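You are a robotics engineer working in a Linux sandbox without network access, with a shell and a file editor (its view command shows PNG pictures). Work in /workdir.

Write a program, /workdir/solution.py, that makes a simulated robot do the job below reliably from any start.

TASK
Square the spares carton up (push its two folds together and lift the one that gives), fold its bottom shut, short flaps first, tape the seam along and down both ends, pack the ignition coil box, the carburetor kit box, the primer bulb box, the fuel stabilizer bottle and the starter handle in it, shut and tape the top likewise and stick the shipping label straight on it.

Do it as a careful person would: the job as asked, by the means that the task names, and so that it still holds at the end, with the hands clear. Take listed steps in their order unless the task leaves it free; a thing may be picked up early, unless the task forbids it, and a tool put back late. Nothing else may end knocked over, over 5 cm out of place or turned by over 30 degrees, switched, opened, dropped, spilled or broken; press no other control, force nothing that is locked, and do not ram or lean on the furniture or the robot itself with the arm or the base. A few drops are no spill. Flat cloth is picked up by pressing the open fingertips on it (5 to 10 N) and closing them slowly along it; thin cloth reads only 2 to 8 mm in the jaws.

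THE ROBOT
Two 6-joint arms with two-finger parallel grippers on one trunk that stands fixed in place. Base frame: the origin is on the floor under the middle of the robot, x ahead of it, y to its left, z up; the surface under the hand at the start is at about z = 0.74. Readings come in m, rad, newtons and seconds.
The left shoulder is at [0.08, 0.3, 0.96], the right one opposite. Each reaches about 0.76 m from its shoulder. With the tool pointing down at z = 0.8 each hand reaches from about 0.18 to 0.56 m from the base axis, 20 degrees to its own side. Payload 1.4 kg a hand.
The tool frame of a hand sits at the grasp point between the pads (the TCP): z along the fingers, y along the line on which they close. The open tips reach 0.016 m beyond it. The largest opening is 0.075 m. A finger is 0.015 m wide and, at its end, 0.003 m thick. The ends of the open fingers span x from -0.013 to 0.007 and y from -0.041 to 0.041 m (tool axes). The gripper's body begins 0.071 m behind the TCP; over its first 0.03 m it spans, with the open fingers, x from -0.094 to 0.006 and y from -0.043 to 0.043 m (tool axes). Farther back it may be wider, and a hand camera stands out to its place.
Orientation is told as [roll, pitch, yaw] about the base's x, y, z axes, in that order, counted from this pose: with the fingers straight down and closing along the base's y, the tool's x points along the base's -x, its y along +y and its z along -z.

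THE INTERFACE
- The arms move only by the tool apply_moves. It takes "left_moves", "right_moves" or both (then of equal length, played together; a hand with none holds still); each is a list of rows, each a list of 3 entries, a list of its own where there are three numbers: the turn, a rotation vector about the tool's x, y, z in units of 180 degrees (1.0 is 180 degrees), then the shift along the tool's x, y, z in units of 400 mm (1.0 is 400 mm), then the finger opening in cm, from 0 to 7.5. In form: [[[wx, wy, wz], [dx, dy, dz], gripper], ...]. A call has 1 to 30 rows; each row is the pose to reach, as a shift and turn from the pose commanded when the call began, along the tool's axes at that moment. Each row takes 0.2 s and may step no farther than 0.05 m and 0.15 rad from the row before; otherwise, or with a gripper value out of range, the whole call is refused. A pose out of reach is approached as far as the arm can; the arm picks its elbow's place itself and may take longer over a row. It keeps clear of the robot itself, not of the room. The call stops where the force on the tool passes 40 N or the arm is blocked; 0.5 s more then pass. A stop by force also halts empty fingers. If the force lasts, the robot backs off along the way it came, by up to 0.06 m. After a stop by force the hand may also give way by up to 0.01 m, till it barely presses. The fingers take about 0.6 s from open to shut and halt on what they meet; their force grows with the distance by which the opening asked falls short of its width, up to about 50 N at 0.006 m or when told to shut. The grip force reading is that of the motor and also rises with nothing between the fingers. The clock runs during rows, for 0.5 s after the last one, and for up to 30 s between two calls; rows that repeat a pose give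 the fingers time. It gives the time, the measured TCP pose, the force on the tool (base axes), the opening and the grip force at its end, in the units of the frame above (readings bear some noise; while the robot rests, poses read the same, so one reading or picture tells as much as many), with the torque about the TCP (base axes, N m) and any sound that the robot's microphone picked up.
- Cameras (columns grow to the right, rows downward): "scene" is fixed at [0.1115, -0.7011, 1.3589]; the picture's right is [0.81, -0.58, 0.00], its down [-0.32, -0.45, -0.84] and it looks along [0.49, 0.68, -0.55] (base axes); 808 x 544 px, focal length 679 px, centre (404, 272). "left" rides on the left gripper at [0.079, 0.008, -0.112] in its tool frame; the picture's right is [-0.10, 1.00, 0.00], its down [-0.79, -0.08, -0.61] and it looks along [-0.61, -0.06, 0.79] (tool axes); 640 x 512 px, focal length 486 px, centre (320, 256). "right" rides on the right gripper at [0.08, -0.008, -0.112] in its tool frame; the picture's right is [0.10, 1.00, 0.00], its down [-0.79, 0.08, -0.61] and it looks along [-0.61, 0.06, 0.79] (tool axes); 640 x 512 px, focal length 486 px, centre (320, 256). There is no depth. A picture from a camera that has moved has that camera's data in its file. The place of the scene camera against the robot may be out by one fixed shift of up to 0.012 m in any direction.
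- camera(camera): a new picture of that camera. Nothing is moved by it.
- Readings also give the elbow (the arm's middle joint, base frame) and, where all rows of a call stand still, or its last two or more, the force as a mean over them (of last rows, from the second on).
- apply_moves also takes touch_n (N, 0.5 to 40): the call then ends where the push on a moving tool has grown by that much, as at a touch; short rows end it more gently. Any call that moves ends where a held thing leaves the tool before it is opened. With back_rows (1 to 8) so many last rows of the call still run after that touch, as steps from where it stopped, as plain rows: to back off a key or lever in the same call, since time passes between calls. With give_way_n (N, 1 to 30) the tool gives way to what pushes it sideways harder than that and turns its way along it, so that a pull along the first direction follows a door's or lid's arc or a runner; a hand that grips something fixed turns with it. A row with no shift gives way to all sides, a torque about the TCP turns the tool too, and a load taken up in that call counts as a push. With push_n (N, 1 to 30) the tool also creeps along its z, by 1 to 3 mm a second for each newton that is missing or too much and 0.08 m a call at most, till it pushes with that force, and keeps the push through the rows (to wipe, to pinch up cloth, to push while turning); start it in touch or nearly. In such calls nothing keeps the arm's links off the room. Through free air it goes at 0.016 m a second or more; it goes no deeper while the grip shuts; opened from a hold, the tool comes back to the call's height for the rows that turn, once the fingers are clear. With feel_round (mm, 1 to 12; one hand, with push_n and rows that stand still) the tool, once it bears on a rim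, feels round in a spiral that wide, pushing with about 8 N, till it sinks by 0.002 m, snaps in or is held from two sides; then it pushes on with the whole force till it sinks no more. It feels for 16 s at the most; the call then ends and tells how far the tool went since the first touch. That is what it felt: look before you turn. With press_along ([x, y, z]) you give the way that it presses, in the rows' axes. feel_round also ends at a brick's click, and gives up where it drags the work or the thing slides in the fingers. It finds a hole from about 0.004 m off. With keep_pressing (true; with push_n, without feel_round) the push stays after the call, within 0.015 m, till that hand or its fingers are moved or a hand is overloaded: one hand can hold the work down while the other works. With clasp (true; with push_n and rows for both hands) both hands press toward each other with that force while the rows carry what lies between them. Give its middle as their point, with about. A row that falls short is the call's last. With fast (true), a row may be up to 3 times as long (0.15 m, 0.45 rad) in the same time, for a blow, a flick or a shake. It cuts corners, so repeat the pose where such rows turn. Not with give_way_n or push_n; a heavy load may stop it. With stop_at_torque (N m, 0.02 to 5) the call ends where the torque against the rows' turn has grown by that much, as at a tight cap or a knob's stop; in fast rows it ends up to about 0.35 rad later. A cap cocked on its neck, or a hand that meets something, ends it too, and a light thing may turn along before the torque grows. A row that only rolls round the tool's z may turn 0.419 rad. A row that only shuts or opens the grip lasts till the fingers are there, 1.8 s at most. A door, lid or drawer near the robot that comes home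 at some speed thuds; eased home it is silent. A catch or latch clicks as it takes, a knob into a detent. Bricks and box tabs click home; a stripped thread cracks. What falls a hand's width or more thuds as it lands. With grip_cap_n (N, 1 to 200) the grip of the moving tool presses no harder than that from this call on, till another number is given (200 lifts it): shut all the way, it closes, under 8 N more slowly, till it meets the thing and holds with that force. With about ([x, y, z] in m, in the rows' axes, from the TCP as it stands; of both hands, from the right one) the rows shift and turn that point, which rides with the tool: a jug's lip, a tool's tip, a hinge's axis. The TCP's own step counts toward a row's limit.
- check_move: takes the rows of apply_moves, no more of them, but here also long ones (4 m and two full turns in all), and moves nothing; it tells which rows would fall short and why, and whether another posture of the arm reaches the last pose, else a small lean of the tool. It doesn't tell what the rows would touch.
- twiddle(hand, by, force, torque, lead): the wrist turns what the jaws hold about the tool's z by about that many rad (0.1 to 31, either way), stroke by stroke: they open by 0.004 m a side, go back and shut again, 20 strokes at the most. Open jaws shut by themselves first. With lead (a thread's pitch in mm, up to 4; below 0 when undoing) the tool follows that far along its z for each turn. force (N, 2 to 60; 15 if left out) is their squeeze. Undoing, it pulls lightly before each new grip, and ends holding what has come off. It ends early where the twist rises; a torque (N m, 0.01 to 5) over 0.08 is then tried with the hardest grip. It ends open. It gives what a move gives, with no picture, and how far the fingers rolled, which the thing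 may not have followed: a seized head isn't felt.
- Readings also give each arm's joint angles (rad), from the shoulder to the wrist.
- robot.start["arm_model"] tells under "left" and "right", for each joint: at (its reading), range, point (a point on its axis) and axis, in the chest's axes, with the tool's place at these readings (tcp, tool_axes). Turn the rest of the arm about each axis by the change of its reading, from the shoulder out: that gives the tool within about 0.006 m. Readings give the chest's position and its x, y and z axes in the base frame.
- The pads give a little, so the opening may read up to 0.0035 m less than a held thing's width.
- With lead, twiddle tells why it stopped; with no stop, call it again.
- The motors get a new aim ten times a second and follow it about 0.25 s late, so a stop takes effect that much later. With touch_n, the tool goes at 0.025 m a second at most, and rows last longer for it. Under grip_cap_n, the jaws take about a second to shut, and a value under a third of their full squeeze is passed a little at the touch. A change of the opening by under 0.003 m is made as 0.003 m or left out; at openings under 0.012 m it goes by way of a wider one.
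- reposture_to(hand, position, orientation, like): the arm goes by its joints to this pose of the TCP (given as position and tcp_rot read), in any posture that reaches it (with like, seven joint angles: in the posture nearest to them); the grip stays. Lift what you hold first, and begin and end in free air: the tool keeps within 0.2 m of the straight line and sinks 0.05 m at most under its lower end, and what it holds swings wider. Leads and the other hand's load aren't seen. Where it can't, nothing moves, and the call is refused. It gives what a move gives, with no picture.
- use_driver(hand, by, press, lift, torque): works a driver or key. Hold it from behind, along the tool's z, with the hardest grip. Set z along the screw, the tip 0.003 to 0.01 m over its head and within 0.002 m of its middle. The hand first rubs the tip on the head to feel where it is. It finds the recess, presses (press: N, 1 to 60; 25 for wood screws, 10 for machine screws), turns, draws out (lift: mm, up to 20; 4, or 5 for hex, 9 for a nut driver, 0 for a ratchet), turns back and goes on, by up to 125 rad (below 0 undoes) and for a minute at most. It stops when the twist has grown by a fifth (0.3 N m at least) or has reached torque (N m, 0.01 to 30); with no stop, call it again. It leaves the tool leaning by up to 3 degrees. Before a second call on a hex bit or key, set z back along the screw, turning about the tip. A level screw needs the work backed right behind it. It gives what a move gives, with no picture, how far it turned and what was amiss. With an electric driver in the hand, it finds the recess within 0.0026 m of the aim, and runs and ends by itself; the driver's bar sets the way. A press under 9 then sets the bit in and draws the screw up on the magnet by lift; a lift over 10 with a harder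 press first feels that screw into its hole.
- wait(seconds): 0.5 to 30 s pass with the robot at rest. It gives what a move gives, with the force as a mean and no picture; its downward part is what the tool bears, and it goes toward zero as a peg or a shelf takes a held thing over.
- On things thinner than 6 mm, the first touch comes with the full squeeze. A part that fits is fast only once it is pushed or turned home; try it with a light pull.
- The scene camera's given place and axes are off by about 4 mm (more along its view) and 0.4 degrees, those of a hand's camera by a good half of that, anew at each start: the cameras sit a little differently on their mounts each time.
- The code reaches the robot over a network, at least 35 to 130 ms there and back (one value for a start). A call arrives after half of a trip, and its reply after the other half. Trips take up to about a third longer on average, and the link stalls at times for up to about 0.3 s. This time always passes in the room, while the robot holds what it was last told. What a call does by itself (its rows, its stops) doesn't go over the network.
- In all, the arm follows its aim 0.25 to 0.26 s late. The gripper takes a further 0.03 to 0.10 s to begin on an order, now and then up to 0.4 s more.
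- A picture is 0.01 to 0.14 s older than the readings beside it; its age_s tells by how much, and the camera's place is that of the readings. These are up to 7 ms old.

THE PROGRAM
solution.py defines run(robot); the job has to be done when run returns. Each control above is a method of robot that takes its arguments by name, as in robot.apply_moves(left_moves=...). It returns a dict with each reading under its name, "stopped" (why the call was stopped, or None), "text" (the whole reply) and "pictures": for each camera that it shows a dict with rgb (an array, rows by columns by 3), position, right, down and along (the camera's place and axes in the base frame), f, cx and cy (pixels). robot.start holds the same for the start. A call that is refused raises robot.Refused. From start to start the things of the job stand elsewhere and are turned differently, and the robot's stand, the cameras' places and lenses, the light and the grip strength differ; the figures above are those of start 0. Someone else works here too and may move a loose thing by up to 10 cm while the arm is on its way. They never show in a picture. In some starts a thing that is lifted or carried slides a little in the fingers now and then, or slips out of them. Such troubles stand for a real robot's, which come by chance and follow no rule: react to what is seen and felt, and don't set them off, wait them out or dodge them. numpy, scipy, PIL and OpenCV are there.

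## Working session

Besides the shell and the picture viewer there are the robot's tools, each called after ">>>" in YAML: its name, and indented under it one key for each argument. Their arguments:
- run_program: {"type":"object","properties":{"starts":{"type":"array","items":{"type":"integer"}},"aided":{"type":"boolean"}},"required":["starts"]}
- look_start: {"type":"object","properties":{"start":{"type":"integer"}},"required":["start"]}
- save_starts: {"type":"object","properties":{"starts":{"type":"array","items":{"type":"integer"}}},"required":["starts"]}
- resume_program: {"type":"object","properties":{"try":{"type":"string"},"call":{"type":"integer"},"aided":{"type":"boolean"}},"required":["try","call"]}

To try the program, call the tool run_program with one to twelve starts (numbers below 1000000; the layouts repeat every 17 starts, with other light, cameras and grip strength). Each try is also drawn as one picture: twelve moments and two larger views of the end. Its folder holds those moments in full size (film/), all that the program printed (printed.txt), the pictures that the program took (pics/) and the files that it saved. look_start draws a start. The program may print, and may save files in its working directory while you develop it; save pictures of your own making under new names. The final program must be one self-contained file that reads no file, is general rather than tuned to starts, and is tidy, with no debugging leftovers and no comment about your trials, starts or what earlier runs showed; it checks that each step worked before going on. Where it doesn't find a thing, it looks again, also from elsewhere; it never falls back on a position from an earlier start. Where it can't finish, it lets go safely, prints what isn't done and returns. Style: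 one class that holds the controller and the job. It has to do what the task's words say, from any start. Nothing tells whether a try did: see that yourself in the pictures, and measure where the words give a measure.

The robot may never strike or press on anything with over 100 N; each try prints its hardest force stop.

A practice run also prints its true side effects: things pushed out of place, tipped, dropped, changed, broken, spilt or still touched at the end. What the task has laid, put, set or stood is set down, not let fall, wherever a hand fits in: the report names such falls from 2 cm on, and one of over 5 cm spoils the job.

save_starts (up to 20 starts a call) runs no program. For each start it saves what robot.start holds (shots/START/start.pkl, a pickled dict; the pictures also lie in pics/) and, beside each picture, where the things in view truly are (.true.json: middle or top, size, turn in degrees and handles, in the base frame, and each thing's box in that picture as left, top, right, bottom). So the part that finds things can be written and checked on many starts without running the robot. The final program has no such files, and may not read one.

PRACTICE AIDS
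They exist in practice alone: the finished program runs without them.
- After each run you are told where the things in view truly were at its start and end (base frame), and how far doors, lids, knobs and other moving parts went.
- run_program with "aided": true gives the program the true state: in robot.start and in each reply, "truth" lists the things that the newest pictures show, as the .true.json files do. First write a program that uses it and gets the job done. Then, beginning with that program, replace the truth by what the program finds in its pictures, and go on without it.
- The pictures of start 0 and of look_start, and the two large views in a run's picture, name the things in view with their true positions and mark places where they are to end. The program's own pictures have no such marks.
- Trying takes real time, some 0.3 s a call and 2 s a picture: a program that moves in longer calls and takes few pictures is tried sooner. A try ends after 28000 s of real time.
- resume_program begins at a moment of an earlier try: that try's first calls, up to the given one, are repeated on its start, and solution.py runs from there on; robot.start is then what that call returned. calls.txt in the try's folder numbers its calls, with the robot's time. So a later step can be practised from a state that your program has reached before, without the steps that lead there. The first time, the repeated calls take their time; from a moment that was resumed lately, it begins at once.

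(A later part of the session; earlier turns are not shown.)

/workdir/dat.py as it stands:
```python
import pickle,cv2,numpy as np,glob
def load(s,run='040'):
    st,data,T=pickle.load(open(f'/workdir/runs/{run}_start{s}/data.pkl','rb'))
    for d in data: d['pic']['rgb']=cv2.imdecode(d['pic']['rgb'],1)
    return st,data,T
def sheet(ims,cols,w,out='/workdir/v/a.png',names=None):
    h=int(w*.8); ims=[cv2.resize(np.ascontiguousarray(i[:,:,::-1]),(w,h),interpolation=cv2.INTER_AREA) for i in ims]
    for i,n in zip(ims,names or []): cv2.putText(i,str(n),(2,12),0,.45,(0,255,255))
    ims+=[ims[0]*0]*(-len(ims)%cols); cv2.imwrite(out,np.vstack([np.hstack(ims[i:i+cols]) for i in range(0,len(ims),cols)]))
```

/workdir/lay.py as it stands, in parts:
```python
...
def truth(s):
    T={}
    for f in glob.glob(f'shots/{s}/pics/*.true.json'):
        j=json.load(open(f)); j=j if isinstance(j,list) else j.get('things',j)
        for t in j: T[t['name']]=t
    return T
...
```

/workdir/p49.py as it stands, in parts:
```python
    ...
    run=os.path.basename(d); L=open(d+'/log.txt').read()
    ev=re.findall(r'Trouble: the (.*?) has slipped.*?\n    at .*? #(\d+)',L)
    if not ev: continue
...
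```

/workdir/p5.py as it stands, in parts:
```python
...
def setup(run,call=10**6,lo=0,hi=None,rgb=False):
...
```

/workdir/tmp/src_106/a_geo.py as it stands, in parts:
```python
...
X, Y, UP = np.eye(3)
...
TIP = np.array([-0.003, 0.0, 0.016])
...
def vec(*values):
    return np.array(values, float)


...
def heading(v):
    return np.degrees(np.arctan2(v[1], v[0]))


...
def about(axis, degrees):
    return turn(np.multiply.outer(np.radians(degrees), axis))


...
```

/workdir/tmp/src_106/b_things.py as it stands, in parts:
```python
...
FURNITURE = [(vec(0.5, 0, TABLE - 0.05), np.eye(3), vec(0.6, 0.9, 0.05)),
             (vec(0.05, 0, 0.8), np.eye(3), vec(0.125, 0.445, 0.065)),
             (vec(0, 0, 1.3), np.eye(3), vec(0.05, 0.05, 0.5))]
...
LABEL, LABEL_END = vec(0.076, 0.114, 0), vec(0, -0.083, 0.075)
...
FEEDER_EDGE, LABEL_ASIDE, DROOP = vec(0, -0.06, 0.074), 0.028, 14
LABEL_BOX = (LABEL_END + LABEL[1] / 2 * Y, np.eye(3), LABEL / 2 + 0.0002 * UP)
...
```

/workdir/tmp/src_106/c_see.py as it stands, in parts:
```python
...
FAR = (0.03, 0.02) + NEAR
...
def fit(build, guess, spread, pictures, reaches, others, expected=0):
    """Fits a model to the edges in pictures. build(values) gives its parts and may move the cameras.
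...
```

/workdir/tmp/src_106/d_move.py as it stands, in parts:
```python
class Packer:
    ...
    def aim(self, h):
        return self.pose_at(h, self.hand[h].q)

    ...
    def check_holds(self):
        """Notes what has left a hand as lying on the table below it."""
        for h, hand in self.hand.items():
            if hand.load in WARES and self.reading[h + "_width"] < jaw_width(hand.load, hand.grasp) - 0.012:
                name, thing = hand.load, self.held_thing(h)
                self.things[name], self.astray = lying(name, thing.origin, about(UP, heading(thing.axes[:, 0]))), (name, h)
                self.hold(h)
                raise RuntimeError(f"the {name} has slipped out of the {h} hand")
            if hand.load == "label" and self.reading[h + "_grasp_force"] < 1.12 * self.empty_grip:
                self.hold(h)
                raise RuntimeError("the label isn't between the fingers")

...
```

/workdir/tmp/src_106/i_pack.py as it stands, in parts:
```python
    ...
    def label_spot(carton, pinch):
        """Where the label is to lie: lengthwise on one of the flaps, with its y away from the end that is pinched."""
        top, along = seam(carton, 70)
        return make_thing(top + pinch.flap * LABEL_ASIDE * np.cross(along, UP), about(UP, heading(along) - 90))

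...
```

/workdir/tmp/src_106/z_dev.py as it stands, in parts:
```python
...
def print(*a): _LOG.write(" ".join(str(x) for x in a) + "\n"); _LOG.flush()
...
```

```bash
cd /workdir && cat src/c_see.py
```

```text
# ---------------------------------------------------------------- pictures

# A tint is log(red / green) + i log(blue / green). Colours: the hue, seen from the table's tint, and the
# strengths between which a pixel comes to count.
TABLE_TINT, GREY_TINT = -0.05 - 0.08j, 0.08 + 0.09j
COLOURS = {"blue": (130, 0.1, 0.4), "green": (-150, 0.12, 0.4), "red": (0, 0.25, 0.6), "orange": (-47, 0.5, 0.75),
           "card": (-41, 0.03, 0.36)}
EDGE = np.r_[np.linspace(0.04, 0.16, 10), 0, -np.linspace(0.16, 0.04, 10)]

# How far off the arms, the scene camera and a thing's pose may be, and how far from a model edges are sought.
ARM_SPREAD, SCENE_SPREAD = np.repeat([0.02, 0.02, 0.01, 0.002, 0.004], 3), np.repeat([0.007, 0.006], 3)
POSE_SPREAD = vec(0.03, 0.03, 15)
NEAR = (0.012, 0.007, 0.004, 0.004)
FAR = (0.03, 0.02) + NEAR

# Where the table is looked over: bearings and distances from each arm's column, the likeliest places first.
SCANS = ((25, -10, -45), (0.3, 0.55)), ((60, 100, 135), (0.3, 0.5)), ((80, 45, 5, -30), (0.42, 0.65))


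def ramp(value, low, high):
    return np.clip((value - low) / (high - low), 0, 1)


def camera_pose(shot):
    axes = np.array([shot["right"], shot["down"], shot["along"]]).T
    return np.array(shot["position"]), Rotation.from_matrix(axes).as_matrix()


def project(picture, points):
    """The pixels (..., 2) of points (..., 3), and their depths."""
    local = (points - picture.eye) @ picture.axes
    return picture.centre + picture.focal * local[..., :2] / np.maximum(local[..., 2:], 0.01), local[..., 2]


def blocked(eye, points, boxes, reach=np.inf):
    """Whether the rays from the eye through the points meet a box within reach (1 is as far as the point)."""
    centre, axes, half = (np.array(part) for part in zip(*boxes))
    start = np.einsum("...bi,bij->...bj", eye[..., None, :] - centre, axes)
    rays = np.einsum("ni,bij->nbj", points - eye, axes) + 1e-12
    a, b = (-half - start) / rays, (half - start) / rays
    near, far = np.minimum(a, b).max(2), np.maximum(a, b).min(2)
    return ((near < far) & (near > 0) & (near < reach)).any(1)


def shadow(picture, hulls):
    """The pixels that convex bodies cover, each given by its corners."""
    cover = np.zeros((2 * picture.centre[::-1]).astype(int), np.uint8)
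    for corners in hulls:
        pixels, depth = project(picture, corners)
        if depth.min() > 0.01:
            cv2.fillConvexPoly(cover, cv2.convexHull(np.clip(pixels, -9000, 9000).astype(np.int32)), 1)
    return cover


def develop(rgb, cover):
    """A picture's four layers: two of tint as against a usual table's, light, and whether it is uncovered."""
    logs = np.log(cv2.GaussianBlur(rgb.astype(np.float32), (0, 0), 0.9) + 8)
    red, blue = logs[..., 0] - logs[..., 1], logs[..., 2] - logs[..., 1]
    red = np.where(logs[..., 0] > np.log(255), np.maximum(red, -0.7 * blue), red)
    layers = [red - TABLE_TINT.real, blue - TABLE_TINT.imag, logs.mean(2) - 4.4, 2 - 4 * cover.astype(np.float32)]
    return np.clip(128.5 + 80 * np.dstack(layers), 0, 255).astype(np.uint8)


def balance(picture, table):
    """Makes a developed picture's tint and light count from those of the table."""
    red, blue, light, free = (picture.image.transpose(2, 0, 1) - np.float32(128)) / 80
    unclipped = ramp(light, 1.135, 1.1)
    red, blue = (red - table.real) * unclipped, (blue - table.imag) * unclipped
    bare = (np.exp(-(red ** 2 + blue ** 2) / 0.002) * unclipped * (free > 0) * (light > -0.2))[::8, ::8] + 1e-6
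    lit = bare * light[::8, ::8]
    local = (cv2.GaussianBlur(lit, (0, 0), 3) + 0.01 * lit.sum() / bare.sum()) / (cv2.GaussianBlur(bare, (0, 0), 3) + 0.01)
    picture.image[..., :3] = np.clip(128.5 + 80 * np.dstack([red, blue, light - cv2.resize(local, light.shape[::-1])]), 0, 255)


def table_tint(pictures, spots):
    """The most common tint near the usual that developed pictures show at these spots of the table."""
    shown = [tones(picture, project(picture, spots[None])[0] - 9999 * blocked(picture.eye, spots, FURNITURE[1:], 1)[:, None])
             for picture in pictures]
    tints = np.concatenate([[0]] + [tint[(np.abs(tint) < 0.2) & (light < 1.08)] for _, tint, light in shown])
    table = np.median(tints.real) + 1j * np.median(tints.imag)
    for _ in range(6):
        table = np.average(tints, weights=np.exp(-np.abs(tints - table) ** 2 / 0.002))
    return complex(table)


def sample(image, pixels):
    """An image's values at pixels (n, m, 2); 0 outside it."""
    return cv2.remap(image, np.clip(pixels, -9, 9999).astype(np.float32) - 0.5, None, cv2.INTER_LINEAR)


def tones(picture, pixels):
    """Which of the pixels (n, m, 2) can be seen, and the tint and light of those."""
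    values = sample(picture.image, pixels)
    seen = values[..., 3] == 255
    red, blue, light, _ = (values[seen].T - np.float32(128)) / 80
    return seen, red + 1j * blue, light


def likeness(picture, pixels, colours):
    """How much the pixels (n, m, 2) look like one of these colours, from 0 to 1; nan where they can't be seen."""
    (seen, tint, light), values, maps = tones(picture, pixels), np.full(pixels.shape[:2], np.nan, np.float32), []
    pale = ramp(np.abs(tint - 0.8 * GREY_TINT), 0.28, 0.18)
    grey = ramp((tint * np.conj(GREY_TINT)).real / abs(GREY_TINT) ** 2, 0.2, 0.8)
    for colour in colours.split():
        if colour in COLOURS:
            hue, low, high = COLOURS[colour]
            maps.append(ramp(np.abs(tint), low, high) * ramp(np.abs(wrap(np.angle(tint, deg=True) - hue)), 36, 20))
        elif colour == "table":
            maps.append(ramp(np.abs(tint), 0.11, 0.06) * ramp(light, -0.9, -0.5))
        elif colour == "bare":
            maps.append(ramp(np.abs(tint), 0.065, 0.03) * ramp(light, -0.9, -0.5))
        else:
            maps.append(pale * {"grey": grey, "white": ramp(light, 0.06, 0.26), "dark": grey * ramp(light, -0.2, -0.55)}[colour])
    values[seen] = np.max(maps, 0)
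    return values


def tape_depth(pictures, spot, normal, across, others):
    """How much less blue a spot of the seam is than the card beside it, or nan. From some sides the tape's gloss hides that."""
    aside, depths = np.array([-0.012, -0.006, 0.006, 0.012, -0.048, -0.042, -0.036, 0.036, 0.042, 0.048]), []
    for picture in pictures:
        seen, tint, _ = tones(picture, project(picture, spot + aside[None, :, None] * across)[0])
        if (seen[0, :4].all() and seen.sum() >= 7 and unit(picture.eye - spot) @ normal > 0.3
                and not blocked(picture.eye, spot[None], others, 1)[0]):
            depths.append(np.median(tint[4:].imag) - np.median(tint[:4].imag))
    return max(depths, default=np.nan)


def box_points(boxes, which, places):
    centre, axes, half = (np.array(part)[which] for part in zip(*boxes))
    return centre + np.einsum("nij,nj->ni", axes, places * half)


def outline(picture, boxes, others):
    """Points on the outline of boxes that the others don't hide.

    For each: the box, the place in it (-1 to 1 each way), the pixel and the outward normal."""
    which, places, ways = [], [], []
    for i, (centre, axes, half) in enumerate(boxes):
        eye, step = (picture.eye - centre) @ axes, 9 * max(norm(picture.eye - centre), 0.2) / picture.focal
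        for a, b, c in product(range(3), (-1, 1), (-1, 1)):
            count = int(2 * half[a] / step + 0.5)
            if count and (b * eye[a - 1] > half[a - 1]) != (c * eye[a - 2] > half[a - 2]):
                edge = np.zeros((count, 3))
                edge[:, a], edge[:, a - 1], edge[:, a - 2] = (2 * np.arange(count) + 1) / count - 1, b, c
                which, places, ways = which + [i] * count, places + list(edge), ways + [axes[:, a]] * count
    which, places, ways = np.array(which, int), np.reshape(places, (-1, 3)), np.reshape(ways, (-1, 3))
    points = box_points(boxes, which, places)
    pixels, depth = project(picture, points)
    out = unit(np.cross(ways, points - picture.eye))
    out *= (np.sign((out * (points - box_points(boxes, which, 0))).sum(1)) * depth / picture.focal)[:, None]
    keep = (depth > 0.04) & (np.abs(pixels - picture.centre) < picture.centre - 4).all(1)
    for beyond, among, reach in ((0.3, boxes, np.inf), (5, boxes, np.inf), (0, others, 0.98)):
        keep[keep] = ~blocked(picture.eye, (points + beyond * out)[keep], among, reach)
    return which[keep], places[keep], pixels[keep], unit(out[keep] @ picture.axes[:, :2])


def find_edges(picture, colours, pixels, normals, reach):
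    """How far along the normals the colours end (nan where they don't), and which points can be seen at all."""
    steps = np.arange(-reach - 5, reach + 5.1, 0.5)
    profiles = likeness(picture, pixels[:, None] + normals[:, None] * steps[:, None], colours)
    drop = np.lib.stride_tricks.sliding_window_view(profiles, len(EDGE), 1) @ EDGE
    best = np.nan_to_num(drop - 0.25 * np.abs(steps[10:-10]) / reach, nan=-1).argmax(1)
    return np.where(drop[np.arange(len(best)), best] > 0.35, steps[10:-10][best], np.nan), ~np.isnan(drop[:, 2 * reach])


def fit(build, guess, spread, pictures, reaches, others, expected=0):
    """Fits a model to the edges in pictures. build(values) gives its parts and may move the cameras.

    Gives the values, the share of the outline in sight that lies on an edge, and that outline's length in points."""
    values = np.array(guess, float)
    for reach in (*reaches, None):
        matches, good, seen = [], 0, 0
        for (k, (boxes, colours)), picture in product(enumerate(build(values)), pictures):
            which, places, pixels, normals = outline(picture, boxes, others)
            if len(which):
                scale = picture.focal / max(norm(boxes[0][0] - picture.eye), 0.15)
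                far = max(3, round((reach or 0.006) * scale))
                offsets, visible = find_edges(picture, colours, pixels, normals, far)
                ok = ~np.isnan(offsets)
                good, seen = good + (visible & (np.abs(offsets) < max(2, 0.003 * scale))).sum(), seen + visible.sum()
                targets = (pixels * normals).sum(1) + offsets
                matches.append((k, picture, which[ok], places[ok], normals[ok], targets[ok], np.full(ok.sum(), far / 4)))
        if reach is None or not matches:
            return values, good / max(seen, 1), seen

        def misses(trial):
            parts = build(trial)
            return np.concatenate([(project(picture, box_points(parts[k][0], which, places))[0] * normals).sum(1) - targets
                                   for k, picture, which, places, normals, targets, _ in matches])

        miss, scales = misses(values), np.concatenate([match[-1] for match in matches])
        slopes = np.stack([misses(values + 1e-3 * step) - miss for step in np.diag(spread)], 1) * 1e3
        change = np.zeros(len(values))
        for _ in range(8):
            weighted = slopes.T / (1 + ((miss + slopes @ change) / scales) ** 2) / np.maximum(2 * scales, 3) ** 2
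            change = -np.linalg.solve(weighted @ slopes + np.eye(len(values)), weighted @ miss + (values - expected) / spread)
        values = values + change * spread


def search(parts, middle, face, pictures, others, reach, bearings, on_table, random):
    """The likeliest changes (x, y, turn about the middle) that bring parts to where the pictures show them on the table.

    face: axes whose third is the way in which the thing chiefly shows. What the other boxes cover doesn't count."""
    marks, free = [], [1 - shadow(picture, [c + (CUBE * (half + 0.004)) @ R.T for c, R, half in others]) for picture in pictures]
    for boxes, colours in parts[::-1]:
        boxes = moved(boxes, -vec(*middle[:2], TABLE), np.eye(3))
        inside = box_points(boxes, np.arange(100) % len(boxes), random.uniform(-0.9, 0.9, (100, 3)))
        local = inside @ face
        width = 0.012 + 0.04 * np.ptp(local, axis=0).max()
        ring = random.uniform(local.min(0) - 2 * width * (1 - UP), local.max(0) + 2 * width * (1 - UP), (1500, 3)) @ face.T
        ring = ring[np.abs(box_distance(ring, boxes).min(1) - width) < width / 2][:50]
        marks += [(inside, colours, 1), (ring, colours, -0.5)]
    marks += [(inside, colours.split()[0], 1), (ring, "table", face[2, 2] ** 2)]
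    cell = 0.55 * width
    count, rim = int(reach / cell), int(max(norm(points[:, :2]).max() for points, _, _ in marks) / cell) + 1
    grid = cell * np.moveaxis(np.mgrid[-count - rim:count + rim + 1, -count - rim:count + rim + 1], 0, -1)

    @cache
    def evidence(colours, height):
        """The sums over the pictures of likeness and of sight, each to be multiplied by the normal of the face seen."""
        world, total = np.dstack([middle[:2] + grid, np.full(grid.shape[:2], TABLE + 1.5 * cell * height)]), 0
        for picture, mask in zip(pictures, free):
            view, pixels = (picture.eye - world) / (picture.eye[2] - TABLE), project(picture, world)[0]
            like = likeness(picture, pixels, colours) - 0.3
            sight = ~np.isnan(like) * sample(mask, pixels) / np.maximum(norm(view), 0.5) ** 3
            total = total + np.float32(view) * np.float32([np.nan_to_num(like) * sight, sight])[..., None]
        return total

    size, spots, found = 2 * count + 1, middle[:2] + grid[rim:-rim, rim:-rim], []
    scores = np.zeros((len(bearings), size, size), np.float32)
    for score, axes in zip(scores, about(UP, bearings)):
        for points, colours, weight in marks:
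            cells = np.round(points @ axes.T / vec(cell, cell, 1.5 * cell)).astype(int) + [rim, rim, 0]
            layers = {k: evidence(colours, k) @ np.float32(axes @ face[:, 2]) for k in set(cells[:, 2])}
            layers = {k: like / (np.abs(sight) + 0.5) for k, (like, sight) in layers.items()}
            score += weight / len(points) * sum(layers[k][i:i + size, j:j + size] for i, j, k in cells)
        score[(spots @ (axes @ face)[:2, 2] > 0.01) | (on_table(spots) < -0.02)] = -9
    for _ in range(6):
        k, i, j = np.unravel_index(scores.argmax(), scores.shape)
        found.append(np.r_[grid[i + rim, j + rim], bearings[k]])
        scores[np.abs(wrap(bearings - bearings[k])) < 45, max(i - 5, 0):i + 6, max(j - 5, 0):j + 6] = -9
    return found
```

View /workdir/v/a.png

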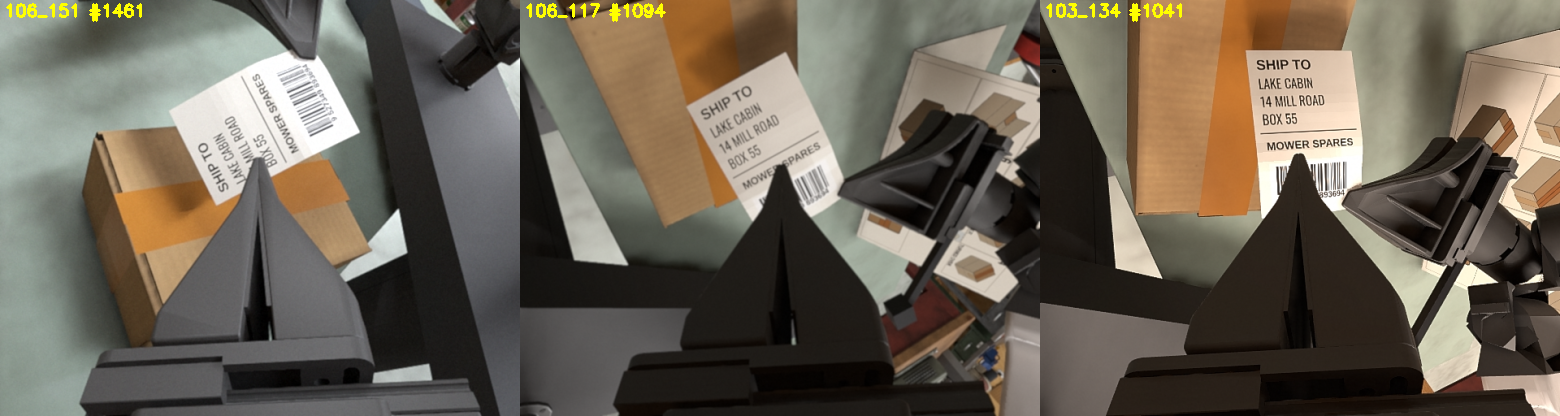

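```bash
cd /workdir && cat > p61.py <<'EOF'
from p5 import *
for run,call in (('106_start151',1461),('106_start117',1094),('103_start134',1041),('106_start105',873),('106_start109',862)):
    P,pics=setup(run,call-1,lo=call,hi=call,rgb=True)
    pic=[p for p in pics if p.source=='left'][-1:]
    pinch=P.pinch; p,R=P.aim('right'); sloped=about(X,-pinch.slope)
    t=pic[0].truth.get('shipping label'); print(run,t and {k:t[k] for k in t if k in('yaw','tilt','centre')}, 'aim', round(heading(P.label_spot(P.carton,pinch).axes[:,0]),1))
    def sheet(change):
        axes = R @ pinch.axes.T @ sloped @ about(UP, change[2]) @ about(X, -DROOP - change[3]) @ about(Y,change[4])
        return p + R @ TIP + axes @ vec(change[0] - pinch.aside, change[1] + LABEL[1] / 2 - pinch.depth, 0), axes, LABEL_BOX[2]
    for rs in (1e-3,6):
      for twist in (0,9,18,-18):
        ch,sh,seen=fit(lambda trial: [([sheet(trial)], "white")], vec(0, 0, twist, 0,0), vec(0.006, 0.006, 20, 5,rs), pic, FAR, FURNITURE)
        a=sheet(ch)[1]
        print('  ',rs,twist,ch.round(3),round(sh,2),seen,'hx %.1f hy %.1f'%(heading(a[:,0]),heading(a[:,1])-90))
EOF
python3 p61.py 2>&1 | cut -c1-150; grep -n "yaw" runs/106_start151/*.txt | head -3 | cut -c1-200
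```

```text
106_start151 {'centre': [0.414, -0.019, 0.91], 'yaw': -54.0, 'tilt': 42} aim -64.0
   0.001 0 [ 0.002 -0.001 -0.777 -3.787 -0.   ] 0.78 50 hx -64.7 hy -65.0
   0.001 9 [ 0.002 -0.001 -0.794 -3.83  -0.   ] 0.78 50 hx -64.7 hy -65.0
   0.001 18 [ 0.002 -0.001 -0.767 -3.86  -0.   ] 0.78 50 hx -64.7 hy -65.0
   0.001 -18 [ 0.002 -0.001 -0.739 -3.915 -0.   ] 0.78 50 hx -64.7 hy -64.9
   6 0 [ 0.005 -0.001  1.827 -4.    -8.467] 0.98 47 hx -57.2 hy -61.7
   6 9 [ 0.004 -0.001  1.839 -4.175 -8.388] 0.98 47 hx -57.2 hy -61.7
   6 18 [ 0.004 -0.001  1.768 -4.016 -8.296] 0.98 47 hx -57.3 hy -61.8
   6 -18 [ 0.004 -0.001  1.817 -4.025 -8.389] 0.98 47 hx -57.2 hy -61.7
106_start117 {'centre': [0.409, 0.002, 0.913], 'yaw': -26.0, 'tilt': 41} aim -40.0
   0.001 0 [-0.006 -0.007  7.844 -4.624 -0.   ] 1.0 42 hx -33.1 hy -30.3
   0.001 9 [-0.006 -0.007  7.853 -4.631 -0.   ] 1.0 42 hx -33.1 hy -30.3
   0.001 18 [-0.006 -0.007  7.846 -4.725 -0.   ] 1.0 42 hx -33.1 hy -30.3
   0.001 -18 [-0.006 -0.007  7.876 -4.733 -0.   ] 1.0 42 hx -33.1 hy -30.3
   6 0 [-0.006 -0.008  7.667 -3.952 -3.289] 1.0 42 hx -31.2 hy -30.5
   6 9 [-0.006 -0.008  7.694 -4.058 -3.324] 1.0 42 hx -31.2 hy -30.4
   6 18 [-0.006 -0.008  7.695 -4.111 -3.259] 1.0 42 hx -31.2 hy -30.4
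   6 -18 [-0.006 -0.008  7.703 -4.071 -3.294] 1.0 42 hx -31.2 hy -30.4
103_start134 {'centre': [0.413, -0.017, 0.908], 'yaw': -54.0, 'tilt': 41} aim -64.0
   0.001 0 [  0.003  -0.007   6.362 -10.317  -0.   ] 0.84 44 hx -58.4 hy -56.6
   0.001 9 [  0.003  -0.007   6.371 -10.238  -0.   ] 0.84 44 hx -58.4 hy -56.6
   0.001 18 [  0.003  -0.007   6.278 -10.038  -0.   ] 0.84 44 hx -58.5 hy -56.7
   0.001 -18 [  0.003  -0.007   6.36  -10.195  -0.   ] 0.84 44 hx -58.4 hy -56.6
   6 0 [  0.005  -0.004   3.725  -4.924 -10.019] 1.0 45 hx -54.7 hy -59.4
   6 9 [  0.005  -0.004   3.724  -4.915 -10.059] 1.0 45 hx -54.7 hy -59.4
   6 18 [  0.005  -0.004   3.721  -4.901 -10.003] 1.0 45 hx -54.7 hy -59.4
   6 -18 [  0.005  -0.003   3.647  -4.822 -10.093] 1.0 45 hx -54.7 hy -59.5
106_start105 {'centre': [0.37, 0.024, 0.905], 'yaw': -13.0, 'tilt': 42} aim -11.7
   0.001 0 [-0.005  0.    -1.056 -1.217 -0.   ] 0.98 54 hx -12.6 hy -13.1
   0.001 9 [-0.005  0.    -1.082 -1.256 -0.   ] 0.98 54 hx -12.7 hy -13.1
   0.001 18 [-0.005  0.    -1.085 -1.24  -0.   ] 0.98 54 hx -12.7 hy -13.1
   0.001 -18 [-0.005  0.    -1.077 -1.173 -0.   ] 0.98 54 hx -12.6 hy -13.1
   6 0 [-0.005  0.    -1.12  -1.098 -0.401] 0.98 54 hx -12.4 hy -13.1
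   6 9 [-0.005  0.    -1.112 -1.097 -0.317] 0.98 54 hx -12.5 hy -13.1
   6 18 [-0.005  0.    -1.101 -1.101 -0.371] 0.98 54 hx -12.4 hy -13.1
   6 -18 [-0.005  0.    -1.11  -1.116 -0.329] 0.98 54 hx -12.5 hy -13.1
106_start109 {'centre': [0.4, 0.02, 0.905], 'yaw': -65.0, 'tilt': 41} aim -63.3
   0.001 0 [ 0.009  0.    -1.811 -1.078 -0.   ] 1.0 51 hx -64.9 hy -65.6
   0.001 9 [ 0.009  0.    -1.819 -0.984 -0.   ] 1.0 51 hx -64.9 hy -65.6
   0.001 18 [ 0.009  0.    -1.833 -1.023 -0.   ] 1.0 51 hx -64.9 hy -65.6
   0.001 -18 [ 0.009  0.    -1.821 -0.999 -0.   ] 1.0 51 hx -64.9 hy -65.6
   6 0 [ 0.009  0.001 -2.513  0.544 -2.989] 0.98 52 hx -63.5 hy -66.6
   6 9 [ 0.009  0.001 -2.478  0.499 -2.938] 0.98 52 hx -63.5 hy -66.5
   6 18 [ 0.009  0.001 -2.492  0.549 -3.006] 0.98 52 hx -63.4 hy -66.5
   6 -18 [ 0.009  0.001 -2.525  0.672 -3.001] 0.98 52 hx -63.5 hy -66.6
```

```bash
cd /workdir && cat runs/{094,101,103,106}_start*/log.txt | grep "^Trouble" | sed 's/[0-9]\+/N/g' | sort | uniq -c | sort -rn | cut -c1-150; echo; for f in runs/{074,075,084,089,094,101,103,106}_start*/log.txt; do grep -A1 "slipped\|isn't between" $f | grep -v "^--" | paste - - | sed "s|^|$(echo $f | cut -d/ -f2) |" | sed 's/Trouble: the //; s/has slipped out of the//; s/at check_holds:[0-9]* < play:[0-9]* < play:[0-9]* <//' | cut -c1-140; done
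```

```text
     15 Trouble: the carburetor kit box can't be put into the carton
     11 Trouble: the tape has a gap, or doesn't hold the flaps down
      7 Trouble: the ignition coil box can't be laid flat
      6 Trouble: the starter handle isn't to be seen
      6 Trouble: the flat carton couldn't be slid to the work place
      6 Trouble: the carton has been moved
      5 Trouble: the tape gun isn't to be seen
      4 Trouble: the starter handle wasn't gripped as it should be
      4 Trouble: the starter handle has slipped out of the left hand
      4 Trouble: the fuel stabilizer bottle wasn't where it had been
      3 Trouble: the flaps are out of reach
      3 Trouble: the carburetor kit box has slipped out of the left hand
      3 Trouble: stopped in row N (left hand): the force on the tool passed its limit at N N (the readings are from after the stop); the commanded pos
      2 Trouble: the tape gun has slipped out of the right hand
      2 Trouble: the tape didn't stick
      2 Trouble: the starter handle wasn't where it had been
      2 Trouble: the short flaps didn't go down
      2 Trouble: the right hand found no free way
      2 Trouble: the primer bulb box wasn't where it had been
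      2 Trouble: the primer bulb box wasn't gripped as it should be
      2 Trouble: the fuel stabilizer bottle has slipped out of the left hand
      2 Trouble: stopped in row N (left hand): the arm was blocked; the commanded pose is now the measured one
      1 Trouble: the tape gun wasn't where it had been
      1 Trouble: the right hand can't reach where it has to go
      1 Trouble: the left hand found no free way
      1 Trouble: the ignition coil box wasn't where it had been
      1 Trouble: the ignition coil box has slipped out of the left hand
      1 Trouble: the carton doesn't open
      1 Trouble: the carburetor kit box wasn't gripped as it should be
      1 Trouble: stopped in row N (right hand): the force on the tool passed its limit at N N (the readings are from after the stop); the commanded po
      1 Trouble: stopped in row N (left hand): the arm was blocked (hand on something outside); the commanded pose is now the measured one

074_start10 fuel stabilizer bottle  left hand	     move:825 < nudge:842 #157
074_start14 tape gun  right hand	     travel:1000 < put:1329 #351
074_start14 tape gun  right hand	     travel:1000 < roll_tape:1965 #379
074_start14 label isn't between the fingers	     move:825 < nudge:842 #927
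074_start14 label isn't between the fingers	     move:825 < nudge:842 #1011
074_start16 tape gun  right hand	     move:825 < nudge:842 #639
074_start6 fuel stabilizer bottle  left hand	     move:825 < back_off:1023 #459
074_start6 fuel stabilizer bottle  left hand	     travel:1000 < put:1329 #487
075_start17 starter handle  left hand	     move:838 < nudge:855 #89
084_start32 ignition coil box  right hand	     move:845 < let_go:2227 #738
084_start32 tape gun  right hand	     travel:1020 < put:1358 #965
089_start49 starter handle  right hand	     travel:1020 < put:1361 #812
089_start50 tape gun  right hand	     move:845 < nudge:862 #268
089_start50 fuel stabilizer bottle  left hand	     travel:1020 < put:1361 #483
089_start50 starter handle  left hand	     travel:1020 < put:1361 #641
089_start51 ignition coil box  left hand	     travel:1020 < put:1361 #556
094_start55 carburetor kit box  left hand	     travel:1025 < put:1372 #484
094_start61 starter handle  left hand	     travel:1025 < put:1372 #637
094_start65 tape gun  right hand	     move:849 < nudge:866 #320
094_start65 tape gun  right hand	     travel:1025 < put:1372 #390
101_start95 fuel stabilizer bottle  left hand	     travel:1039 < put:1403 #115
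101_start95 starter handle  left hand	     move:858 < nudge:875 #139
101_start95 carburetor kit box  left hand	     move:858 < nudge:875 #551
103_start89 carburetor kit box  left hand	     travel:1040 < put:1404 #443
103_start99 ignition coil box  left hand	     settle:872 < put:1411 #631
106_start102 fuel stabilizer bottle  left hand	     move:866 < nudge:882 #585
106_start103 starter handle  left hand	     travel:1046 < put:1410 #630
106_start109 starter handle  left hand	     travel:1046 < put:1410 #618
```

```bash
cd /workdir && grep -n -A3 "press carbure" runs/106_start104/log.txt | cut -c1-170 | head -8; grep -n -B1 -A1 "r pt\|l pt" runs/106_start104/log.txt | grep -A4 -B3 "pt \[0.2[0-4]" | cut -c1-170 | head -40
```

```text
204:   press carbure {'left': array([-0.1, -0.2, -1. ])} 1.27
205-   approach carbure -5 -3 mm 1.0 deg -> -7 -1 mm 0.1 deg dz 3 1.0 32 [np.float64(0.38), np.float64(1.0)]
206-  #408 t=814.4 l pt [0.225 0.225 0.765] e [ 8.8  3.3 -2.6] deg [ 1.2 -1.4 -0. ] F [0.0, -0.8, 1.1] w 0.0003 0.1
207-  #409 t=820.0 l pt [0.37  0.206 0.765] e [22.1 -1.4 -2.7] deg [ 1.1 -4.5  0.4] F [-0.7, -0.1, 0.4] w 0.0003 0.0
--
211:   press carbure {'left': array([-0.1, -0.2, -1. ])} 1.27
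212-   approach carbure -6 -3 mm 1.8 deg -> -6 -1 mm 1.4 deg dz 1 1.0 58 [np.float64(0.58), np.float64(1.0)]
213-  #426 t=849.7 l pt [0.231 0.223 0.767] e [6.8 1.4 0.7] deg [ 0.3 -1.  -0. ] F [0.5, 0.5, 0.9] w 0.0003 0.0
201-   find carton #400 -2 -1 -0 mm -0.0 deg sk 88/87 0.85 363 | -3 -1 -0 mm -0.1 deg sk 88/87 0.84 363
--
205-   approach carbure -5 -3 mm 1.0 deg -> -7 -1 mm 0.1 deg dz 3 1.0 32 [np.float64(0.38), np.float64(1.0)]
206:  #408 t=814.4 l pt [0.225 0.225 0.765] e [ 8.8  3.3 -2.6] deg [ 1.2 -1.4 -0. ] F [0.0, -0.8, 1.1] w 0.0003 0.1
207:  #409 t=820.0 l pt [0.37  0.206 0.765] e [22.1 -1.4 -2.7] deg [ 1.1 -4.5  0.4] F [-0.7, -0.1, 0.4] w 0.0003 0.0
208-   find carbure #413 -8 -8 mm 1.3 deg 0.64 47 | -8 -8 mm 1.3 deg 0.64 47
--
212-   approach carbure -6 -3 mm 1.8 deg -> -6 -1 mm 1.4 deg dz 1 1.0 58 [np.float64(0.58), np.float64(1.0)]
213:  #426 t=849.7 l pt [0.231 0.223 0.767] e [6.8 1.4 0.7] deg [ 0.3 -1.  -0. ] F [0.5, 0.5, 0.9] w 0.0003 0.0
214:  #427 t=855.3 l pt [0.37  0.205 0.766] e [20.  -1.3  0.1] deg [ 0.5 -3.6  0.5] F [0.4, 0.1, -1.1] w 0.0003 0.0
215-   find carbure #431 -8 -4 mm 1.3 deg 0.94 63 | -8 -4 mm 1.2 deg 0.94 63
--
218-   approach carbure -8 -4 mm 1.3 deg -> -6 -2 mm 0.9 deg dz 0 1.0 57 [np.float64(0.6), np.float64(1.0)]
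219:  #436 t=868.2 l pt [0.223 0.222 0.765] e [-1.1  1.  -0.9] deg [ 0.1 -0.3 -0.1] F [0.8, -0.6, 5.7] w 0.0003 0.0
220:  #437 t=873.8 l pt [0.357 0.207 0.763] e [ 6.2 -0.  -2.5] deg [ 0.2 -1.5  0.3] F [-1.1, 0.7, 1.7] w 0.0003 0.4
221-   find carbure #441 -8 -2 mm 0.4 deg 0.90 60 | -8 -2 mm 0.4 deg 0.90 60
--
258-   approach carbure -8 -2 mm 0.4 deg -> -7 -1 mm -0.5 deg dz 2 1.0 59 [np.float64(0.24), np.float64(1.0)]
```

```bash
cd /workdir && cat p54.py; python3 p54.py 106 103 2>&1 | cut -c1-170 | head -60
```

```text
"""true outcome of each spare drag"""
from p5 import *
def states(run):
    f=open(f'/workdir/runs/{run}/states.pkl','rb')
    try:
        while True: yield pickle.load(f)
    except EOFError: pass
for d in sorted(sum((glob.glob(f'runs/{r}_*') for r in sys.argv[1:]),[])):
    run=d[5:]; L=open(f'runs/{run}/log.txt').read()
    ms=list(re.finditer(r"   drag plan (?!carton)(.{7}) \[.*?\] \[(.*?)\].*\n(?:   press .*\n)*?   press .{7} \{'(\w+)': array\(\[(.*?)\]\)\}.*\n(?:   (?:appr|find).*\n)*  #(\d+) .*? pt \[(.*?)\].*F \[(.*?)\].*\n(?:  STOP.*\n)?  #(\d+) .* e \[(.*?)\].*F \[(.*?)\]",L))
    if not ms: continue
    it=records(run); next(it); T=[(r['n'],r['truth']) for r in it]
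    for m in ms:
        name=next(n for n in SPARES if n[:7]==m[1]); a,b=int(m[5]),int(m[8])
        t0=[t[name] for n,t in T if n<=a and name in t]; t1=[t[name] for n,t in T if n>b and name in t]
        if not t0 or not t1: print(run,m[1],'?'); continue
        t0,t1=t0[-1],t1[0]; want=np.array(m[2].split(),float)[:2]; got=np.subtract(t1['centre'],t0['centre'])
        c=np.array(t0['centre'][:2]); r=norm(c-vec(.06,.3*SIDE[m[3]]))
        hd=next(pickle.loads(bb) for n,bb in states(run) if n>=a)['hand'][m[3]]; R=hd.command[1]
        print(f"{run:13}#{a} {m[1]} r{r:.2f} want{(want*1e3).round()} got{(got*1e3).round()} {got[:2]@want/(want@want):.1f} rel{abs(wrap(heading(want)-t0['yaw'],180)):.0f} Rz{R[2].round(2)} lead{R[:2,2]@want/norm(want):.1f} F{m[7].split(',')[2]}{m[10].split(',')[2]} ez{m[9].split()[2]}")
103_start92  #502 carbure r0.60 want[-165.   39.] got[-161.   39.    0.] 1.0 rel58 Rz[ 0.06 -0.32 -0.95] lead-0.3 F 4.3 5.3 ez0.8
103_start93  #138 ignitio r0.62 want[-29. 181.] got[58. 57.  0.] 0.3 rel6 Rz[-0.05  0.34 -0.94] lead-0.2 F 0.1 -0.1 ez-32.1
103_start93  #521 ignitio r0.67 want[-244.   16.] got[-6.  1.  0.] 0.0 rel84 Rz[-0.48  0.5  -0.72] lead-0.4 F 4.9 0.6 ez-27.3
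103_start93  #535 ignitio r0.66 want[-236.   11.] got[2. 0. 0.] -0.0 rel82 Rz[-0.64 -0.01 -0.77] lead-0.6 F 5.0 -0.3 ez-25.5
103_start93  #547 ignitio r0.66 want[-235.   12.] got[0. 0. 0.] 0.0 rel82 Rz[-0.65 -0.01 -0.76] lead-0.6 F 5.6 1.1 ez-25.6
103_start93  #560 ignitio r0.66 want[-234.   12.] got[-44.  -2.   8.] 0.2 rel82 Rz[-0.49 -0.28 -0.83] lead-0.6 F 8.3 1.4 ez-24.1
103_start98  #561 primer  r0.60 want[-181.  -43.] got[-57.   0.   4.] 0.3 rel68 Rz[ 0.17 -0.28 -0.94] lead-0.3 F 3.2 -0.6 ez-27.3
103_start98  #577 primer  r0.54 want[-126.  -42.] got[-111.  -33.    0.] 0.9 rel64 Rz[-0.08  0.18 -0.98] lead-0.1 F 4.6 5.6 ez3.6
103_start98  #609 primer  r0.40 want[  3. -67.] got[  3. -55.   0.] 0.8 rel15 Rz[ 0.11 -0.07 -0.99] lead0.1 F 4.8 3.5 ez2.8
103_start99  #183 ignitio r0.58 want[-35. 153.] got[-28. 149.   0.] 1.0 rel18 Rz[ 0.11 -0.21 -0.97] lead-0.2 F 2.9 4.1 ez-1.2
103_start99  #679 primer  r0.61 want[-147. -174.] got[-122. -150.    0.] 0.8 rel18 Rz[-0.47 -0.15 -0.87] lead-0.3 F 5.3 7.6 ez4.3
106_start103 #490 fuel st r0.53 want[-124.   -5.] got[-113.   -4.    0.] 0.9 rel75 Rz[-0.19 -0.11 -0.98] lead-0.2 F 6.8 5.9 ez3.8
106_start103 #540 ignitio r0.61 want[-196.  -59.] got[-185.  -61.    0.] 1.0 rel67 Rz[-0.    0.34 -0.94] lead-0.3 F 4.8 3.8 ez0.6
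106_start104 #408 carbure r0.19 want[132. -15.] got[7. 0. 0.] 0.1 rel16 Rz[ 0.14 -0.18 -0.97] lead0.0 F 1.1 0.4 ez-2.7
106_start104 #426 carbure r0.19 want[126. -15.] got[1. 0. 0.] 0.0 rel16 Rz[ 0.2  -0.14 -0.97] lead-0.0 F 0.9 -1.1 ez0.1
106_start104 #436 carbure r0.19 want[126. -14.] got[136. -14.   0.] 1.1 rel17 Rz[ 0.19 -0.12 -0.97] lead-0.0 F 5.7 1.7 ez-2.5
106_start104 #449 carbure r0.33 want[49. 25.] got[62. 27.  0.] 1.2 rel49 Rz[ 0.1  -0.21 -0.97] lead-0.1 F 3.0 1.6 ez-5.2
106_start109 #456 carbure r0.60 want[-162.   35.] got[-154.   39.    0.] 1.0 rel59 Rz[-0.1   0.29 -0.95] lead-0.3 F 6.0 6.0 ez2.6
106_start93  #155 ignitio r0.62 want[-30. 181.] got[-26. 177.   0.] 1.0 rel6 Rz[ 0.02 -0.32 -0.95] lead-0.1 F 5.7 5.3 ez-1.5
106_start93  #527 ignitio r0.58 want[-164. -101.] got[-157.  -97.    0.] 1.0 rel61 Rz[ 0.27 -0.53 -0.8 ] lead-0.1 F 5.6 4.9 ez0.1
```

```bash
cd /workdir && ls runs/103_start99 | grep -v "^s[0-9]" | head; grep -n -B8 -A22 "coil box has slipped" runs/103_start99/log.txt | cut -c1-190; ls runs | grep -v _start | tail -5
```

```text
calls.txt
film
film.png
log.txt
pics
pics.pkl
printed.txt
solution.py
states.pkl
259-  #612 t=1042.1 l pt [0.394 0.236 0.758] e [0.5 0.8 0.6] deg [ 0.  -0.2  0.2] F [-0.7, 0.8, 1.5] w 0.0515 11.8
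260-   move plan ignitio left 0.0 0.0 -40.0 0.02 0.0 0.0 1.01
261-   move plan ignitio left 0.0 180.0 -40.0 0.0 0.0 0.0 1.17
262-   approach ignitio -6 5 mm 0.0 deg -> -6 5 mm 0.2 deg dz 0 1.0 55 [np.float64(0.5), np.float64(1.0)]
263-   grip ignitio 0.0512 13.9
264-   held ignitio #625 [ 0.0064 -0.0026  1.0934] 0.76
265-   held ignitio #627 [ 0.0051 -0.0006  1.6125] 0.64
266-  STOP 629 ['stopped in row 2 (left hand): the held thing left the tool; the commanded pose is now the measured one']
267:Trouble: the ignition coil box has slipped out of the left hand
268-    at check_holds:784 < play:831 < play:2456 < settle:872 < put:1411 #631
269-== trouble #632 at [ 0.39  -0.006  0.79 ] x -92.4 z [0. 0. 1.] skew 87 bot [90 90 ? ?] top [0 -46 1 -42]
270-   find carton #640 -2 4 -0 mm 0.4 deg sk 88/87 0.93 344
271-   find ignitio #643 -4 7 mm -0.2 deg 1.00 63 | -4 7 mm -0.2 deg 1.00 63
272-   move plan ignitio left 0.0 0.0 -10.0 0.0 10.0 0.0 0.32
273-   approach ignitio -4 7 mm -0.2 deg -> -5 5 mm -0.3 deg dz 1 1.0 63 [np.float64(0.38), np.float64(1.0)]
274-   grip ignitio 0.0512 13.3
275-   held ignitio #653 [ 0.0023 -0.0023  0.731 ] 0.98
276-   held ignitio #655 [ 0.0011 -0.0017  0.6246] 1.0
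277-  #662 t=1100.2 l pt [0.36  0.003 0.768] e [-0.3  0.6 -0.3] deg [ 0.1 -0.3 -0.3] F [0.5, -0.3, 3.9] w 0.0512 13.6
278-  #663 t=1101.1 l pt [0.359 0.002 0.768] e [-1.2  0.3 -0.3] deg [ 0.1 -0.3 -0.5] F [-1.7, 1.6, 1.0] w 0.0512 14.0
279-== packed #668 at [ 0.39  -0.006  0.79 ] x -92.3 z [-0.  0.  1.] skew 87 bot [? ? 90 ?] top [0 -46 0 -42]
280-  #668 t=1105.0 l pt [0.359 0.004 0.888] e [-1.4  1.7 -6.1] deg [ 0.7  0.4 -0.4] F [-0.2, 1.7, -0.1] w 0.0612 0.1
281-  #668 t=1105.0 r pt [ 0.273 -0.45   1.039] e [ 0.5 -0.9  2.3] deg [-0.1 -0.2 -0.3] F [0.2, 0.5, -0.4] w 0.0 41.9
282-   find carton #673 -1 5 -0 mm 0.6 deg sk 88/87 0.89 303
283-MARK packing the ignition coil box call 673 t 1110.9 cpu 108
284-   drag plan primer  [-0.0737 -0.0867  0.    ] [-0.1474 -0.1735  0.    ] 0.95
285-   press primer  {'left': array([ 0.6,  0. , -0.8])} 1.13
286-   approach primer  -7 4 mm 5.2 deg -> -8 7 mm 0.9 deg dz -3 1.0 32 [np.float64(0.7), np.float64(1.0)]
287-  #679 t=1122.4 l pt [0.663 0.397 0.773] e [0.  2.4 1. ] deg [ 0.2 -0.1 -0. ] F [-0.6, -0.9, 5.3] w 0.0 24.3
288-  #680 t=1128.0 l pt [0.526 0.23  0.776] e [10.7  9.3  4.3] deg [ 1.7 -1.9  1.1] F [0.8, 2.6, 7.6] w 0.0 24.1
289-   find primer  #684 -10 4 mm 85.5 deg 0.63 22 | -6 7 mm 0.3 deg 0.63 19
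```

```bash
cd /workdir && grep -n "lift\|drag plan\|find carton\|Trouble\|MARK squar\|press cart" runs/106_start151/log.txt | sed -n 1,75p | cut -c1-150
```

```text
26:   drag plan carton [0.068  0.1227 9.9036] [ 0.136   0.2453 19.8072] 2.86
27:   press carton {'left': array([-0.1, -0.6, -0.8]), 'right': array([-0.3, -0.1, -1. ])} 0.34
34:Trouble: the fuel stabilizer bottle wasn't where it had been
37:   find carton #113 -4 1 -1 mm -0.1 deg sk 1/2 0.99 148
38:   drag plan carton [0.068  0.1236 9.8266] [ 0.136   0.2471 19.6532] 2.86
39:   press carton {'left': array([-0.1, -0.2, -1. ]), 'right': array([ 0.4,  0.1, -0.9])} 0.79
92:   press carton {'right': array([-0.2, -0.3, -0.9]), 'left': array([-0.1, -0.4, -0.9])} 1.18
97:   find carton #268 37 55 -1 mm 8.1 deg sk 1/2 0.91 180 | 37 55 -1 mm 8.1 deg sk 1/2 0.89 180
98:   drag plan carton [0. 0. 0.] [0. 0. 0.] -0.9
102:   lift 2: r 0.0454 skew 65 [ 0.6  1.9 -2.3] [-39.6 -65.1  16.1]
103:   find carton #287 13 25 1 mm 10.7 deg sk 3/2 0.77 240 | 13 25 1 mm 10.7 deg sk 3/2 0.77 240
104:   drag plan carton [0. 0. 0.] [0. 0. 0.] 0.75
108:   lift 2: r 0.0456 skew 64 [ 0.7  3.  -5.3] [-40.  -63.2  18.8]
109:   find carton #306 12 14 -0 mm 11.7 deg sk 2/2 0.84 233 | 12 14 -0 mm 11.7 deg sk 2/2 0.84 233
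110:   drag plan carton [ 0.0107  0.0496 -3.0337] [ 0.0214  0.0993 -6.0673] 0.86
111:   press carton {'left': array([ 0.1, -0.2, -1. ]), 'right': array([-0.1, -0.1, -1. ])} 1.28
113:   press carton {'left': array([ 0.1, -0. , -1. ]), 'right': array([ 0.1, -0. , -1. ])} 1.28
118:   find carton #323 17 42 -1 mm 7.6 deg sk 1/2 0.95 253 | 17 42 -1 mm 7.6 deg sk 1/2 0.95 253
119:   drag plan carton [0. 0. 0.] [0. 0. 0.] -1.13
123:   lift 2: r 0.0496 skew 99 [ 0.4  0.6 -0.1] [-43.3 -76.   19.7]
124:   find carton #342 13 17 -0 mm 12.1 deg sk 1/2 0.82 243 | 13 17 -0 mm 12.1 deg sk 1/2 0.82 243
125:   drag plan carton [0. 0. 0.] [0. 0. 0.] -0.02
129:   lift 2: r 0.1510 skew 2 [ 3.4 19.  -0.3] [-3.3  2.1 -0. ]
130:   lift 10: r 0.1518 skew 9 [ 3.2 18.6 -0.4] [-3.3  2.1 -0. ]
131:   lift 25: r 0.1577 skew 22 [ 2.8 18.7 -3.7] [-3.7  2.4 -0.2]
132:   lift 45: r 0.1655 skew 33 [ 2.2 18.  -4.2] [-3.3  1.7 -0.2]
133:   find carton #364 12 21 -0 mm 11.6 deg sk 2/2 0.85 230 | 12 21 -0 mm 11.6 deg sk 2/2 0.85 230
134:   drag plan carton [0. 0. 0.] [0. 0. 0.] -0.14
138:   lift 2: r 0.0452 skew 59 [ 0.7  0.1 -0.5] [-32.4 -58.3  16.1]
139:   find carton #383 13 26 2 mm 11.6 deg sk 3/2 0.83 253 | 13 26 2 mm 11.6 deg sk 3/2 0.83 253
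140:   drag plan carton [0. 0. 0.] [0. 0. 0.] 0.06
144:   lift 2: r 0.0461 skew 69 [-0.4  2.2 -4.6] [-25.8 -62.6  22.3]
145:   find carton #401 -6 -5 0 mm -1.0 deg sk 2/2 0.88 251 | -6 -5 0 mm -1.0 deg sk 2/2 0.88 250
146:   drag plan carton [ 0.012   0.0436 -4.0046] [ 0.024   0.0872 -8.0092] 0.86
147:   press carton {'left': array([-0.1, -0.1, -1. ]), 'right': array([ 0.1, -0. , -1. ])} 1.29
149:   press carton {'left': array([-0.1, -0.1, -1. ]), 'right': array([ 0. ,  0.2, -1. ])} 1.28
154:   find carton #418 1 20 -1 mm -0.8 deg sk 1/2 0.95 249 | 1 20 -1 mm -0.8 deg sk 1/2 0.94 250
155:   drag plan carton [0. 0. 0.] [0. 0. 0.] -1.14
159:   lift 2: r 0.0442 skew 86 [ 0.9  2.5 -2.7] [-40.2 -75.7  21.7]
160:   find carton #437 -2 10 2 mm 1.5 deg sk 2/2 0.82 285 | -2 10 2 mm 1.5 deg sk 2/2 0.82 285
161:   drag plan carton [0. 0. 0.] [0. 0. 0.] -0.1
165:   lift 2: r 0.1509 skew 3 [ 3.  19.3 -1.1] [-3.6  2.6 -0. ]
166:   lift 10: r 0.1526 skew 10 [ 2.7 18.9 -1.1] [-3.5  2.9 -0.2]
167:   lift 25: r 0.1571 skew 22 [ 2.2 18.8 -3.8] [-3.2  2.2 -0.1]
168:   lift 45: r 0.1652 skew 33 [ 1.3 17.9 -4.2] [-2.6  1.9 -0. ]
169:   find carton #459 -2 9 2 mm 2.0 deg sk 3/2 0.75 243 | -2 9 2 mm 2.0 deg sk 3/2 0.71 243
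170:Trouble: the carton doesn't open
173:   find carton #468 -3 4 2 mm -0.3 deg sk 2/2 0.88 254
174:   drag plan carton [0. 0. 0.] [0. 0. 0.] -0.25
178:   lift 2: r 0.0460 skew 65 [ 0.6  0.6 -1.6] [-29.5 -61.3  16.6]
179:   find carton #487 -3 1 2 mm -1.2 deg sk 2/2 0.83 313 | -3 1 2 mm -1.2 deg sk 2/2 0.83 313
180:   drag plan carton [0. 0. 0.] [0. 0. 0.] -0.18
184:   lift 2: r 0.0483 skew 62 [ 0.2  2.2 -5.1] [-25.8 -60.6  20.9]
185:   find carton #506 -4 -1 3 mm -1.5 deg sk 3/2 0.83 258 | -4 -1 3 mm -1.5 deg sk 3/2 0.83 257
186:   drag plan carton [ 0.007   0.028  -5.3569] [  0.014    0.0561 -10.7137] 0.86
187:   press carton {'left': array([ 0. ,  0.2, -1. ]), 'right': array([ 0.1, -0. , -1. ])} 1.28
189:   press carton {'right': array([ 0.1, -0. , -1. ]), 'left': array([ 0. ,  0.2, -1. ])} 1.28
194:   find carton #523 -2 3 2 mm -0.3 deg sk 2/2 0.92 224 | -2 3 2 mm -0.3 deg sk 2/2 0.92 224
195:   drag plan carton [0. 0. 0.] [0. 0. 0.] -1.08
199:   lift 2: r 0.0505 skew 93 [-0.1 -0.1 -0.7] [-38.1 -70.1  18.2]
200:   find carton #540 -2 2 3 mm -1.0 deg sk 2/2 0.79 271 | -2 2 3 mm -1.0 deg sk 2/2 0.79 270
201:   drag plan carton [0. 0. 0.] [0. 0. 0.] -0.02
205:   lift 2: r 0.1484 skew 3 [ 3.3 18.5 -1. ] [-5.7  2.5 -0.6]
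206:   lift 10: r 0.1500 skew 10 [ 3.1 18.1 -1.2] [-5.2  3.2 -0.6]
207:   lift 25: r 0.1543 skew 22 [ 2.2 17.3 -2.6] [-5.4  2.5 -0.4]
208:   lift 45: r 0.1628 skew 34 [ 1.6 16.9 -4. ] [-5.1  2.1 -1.1]
209:   find carton #562 -2 -1 2 mm -0.7 deg sk 1/2 0.83 242 | -2 -1 2 mm -0.7 deg sk 1/2 0.83 242
210:   drag plan carton [0. 0. 0.] [0. 0. 0.] -0.1
214:   lift 2: r 0.0441 skew 63 [ 0.6  1.2 -2.1] [-33.3 -64.3  15.9]
215:   find carton #581 -4 -6 2 mm -0.8 deg sk 1/2 0.84 235 | -4 -6 2 mm -0.8 deg sk 1/2 0.84 235
216:   drag plan carton [ 0.0029  0.0287 -4.215 ] [ 0.0057  0.0574 -8.4301] 0.86
217:   press carton {'right': array([-0.1, -0.1, -1. ]), 'left': array([ 0.1, -0. , -1. ])} 0.99
219:   press carton {'right': array([-0.2,  0.1, -1. ]), 'left': array([ 0.1, -0.2, -1. ])} 0.98
224:   find carton #596 -4 6 1 mm -0.6 deg sk -0/2 0.89 300 | -4 5 1 mm -0.6 deg sk -0/2 0.89 300
225:   drag plan carton [0. 0. 0.] [0. 0. 0.] -1.09
```

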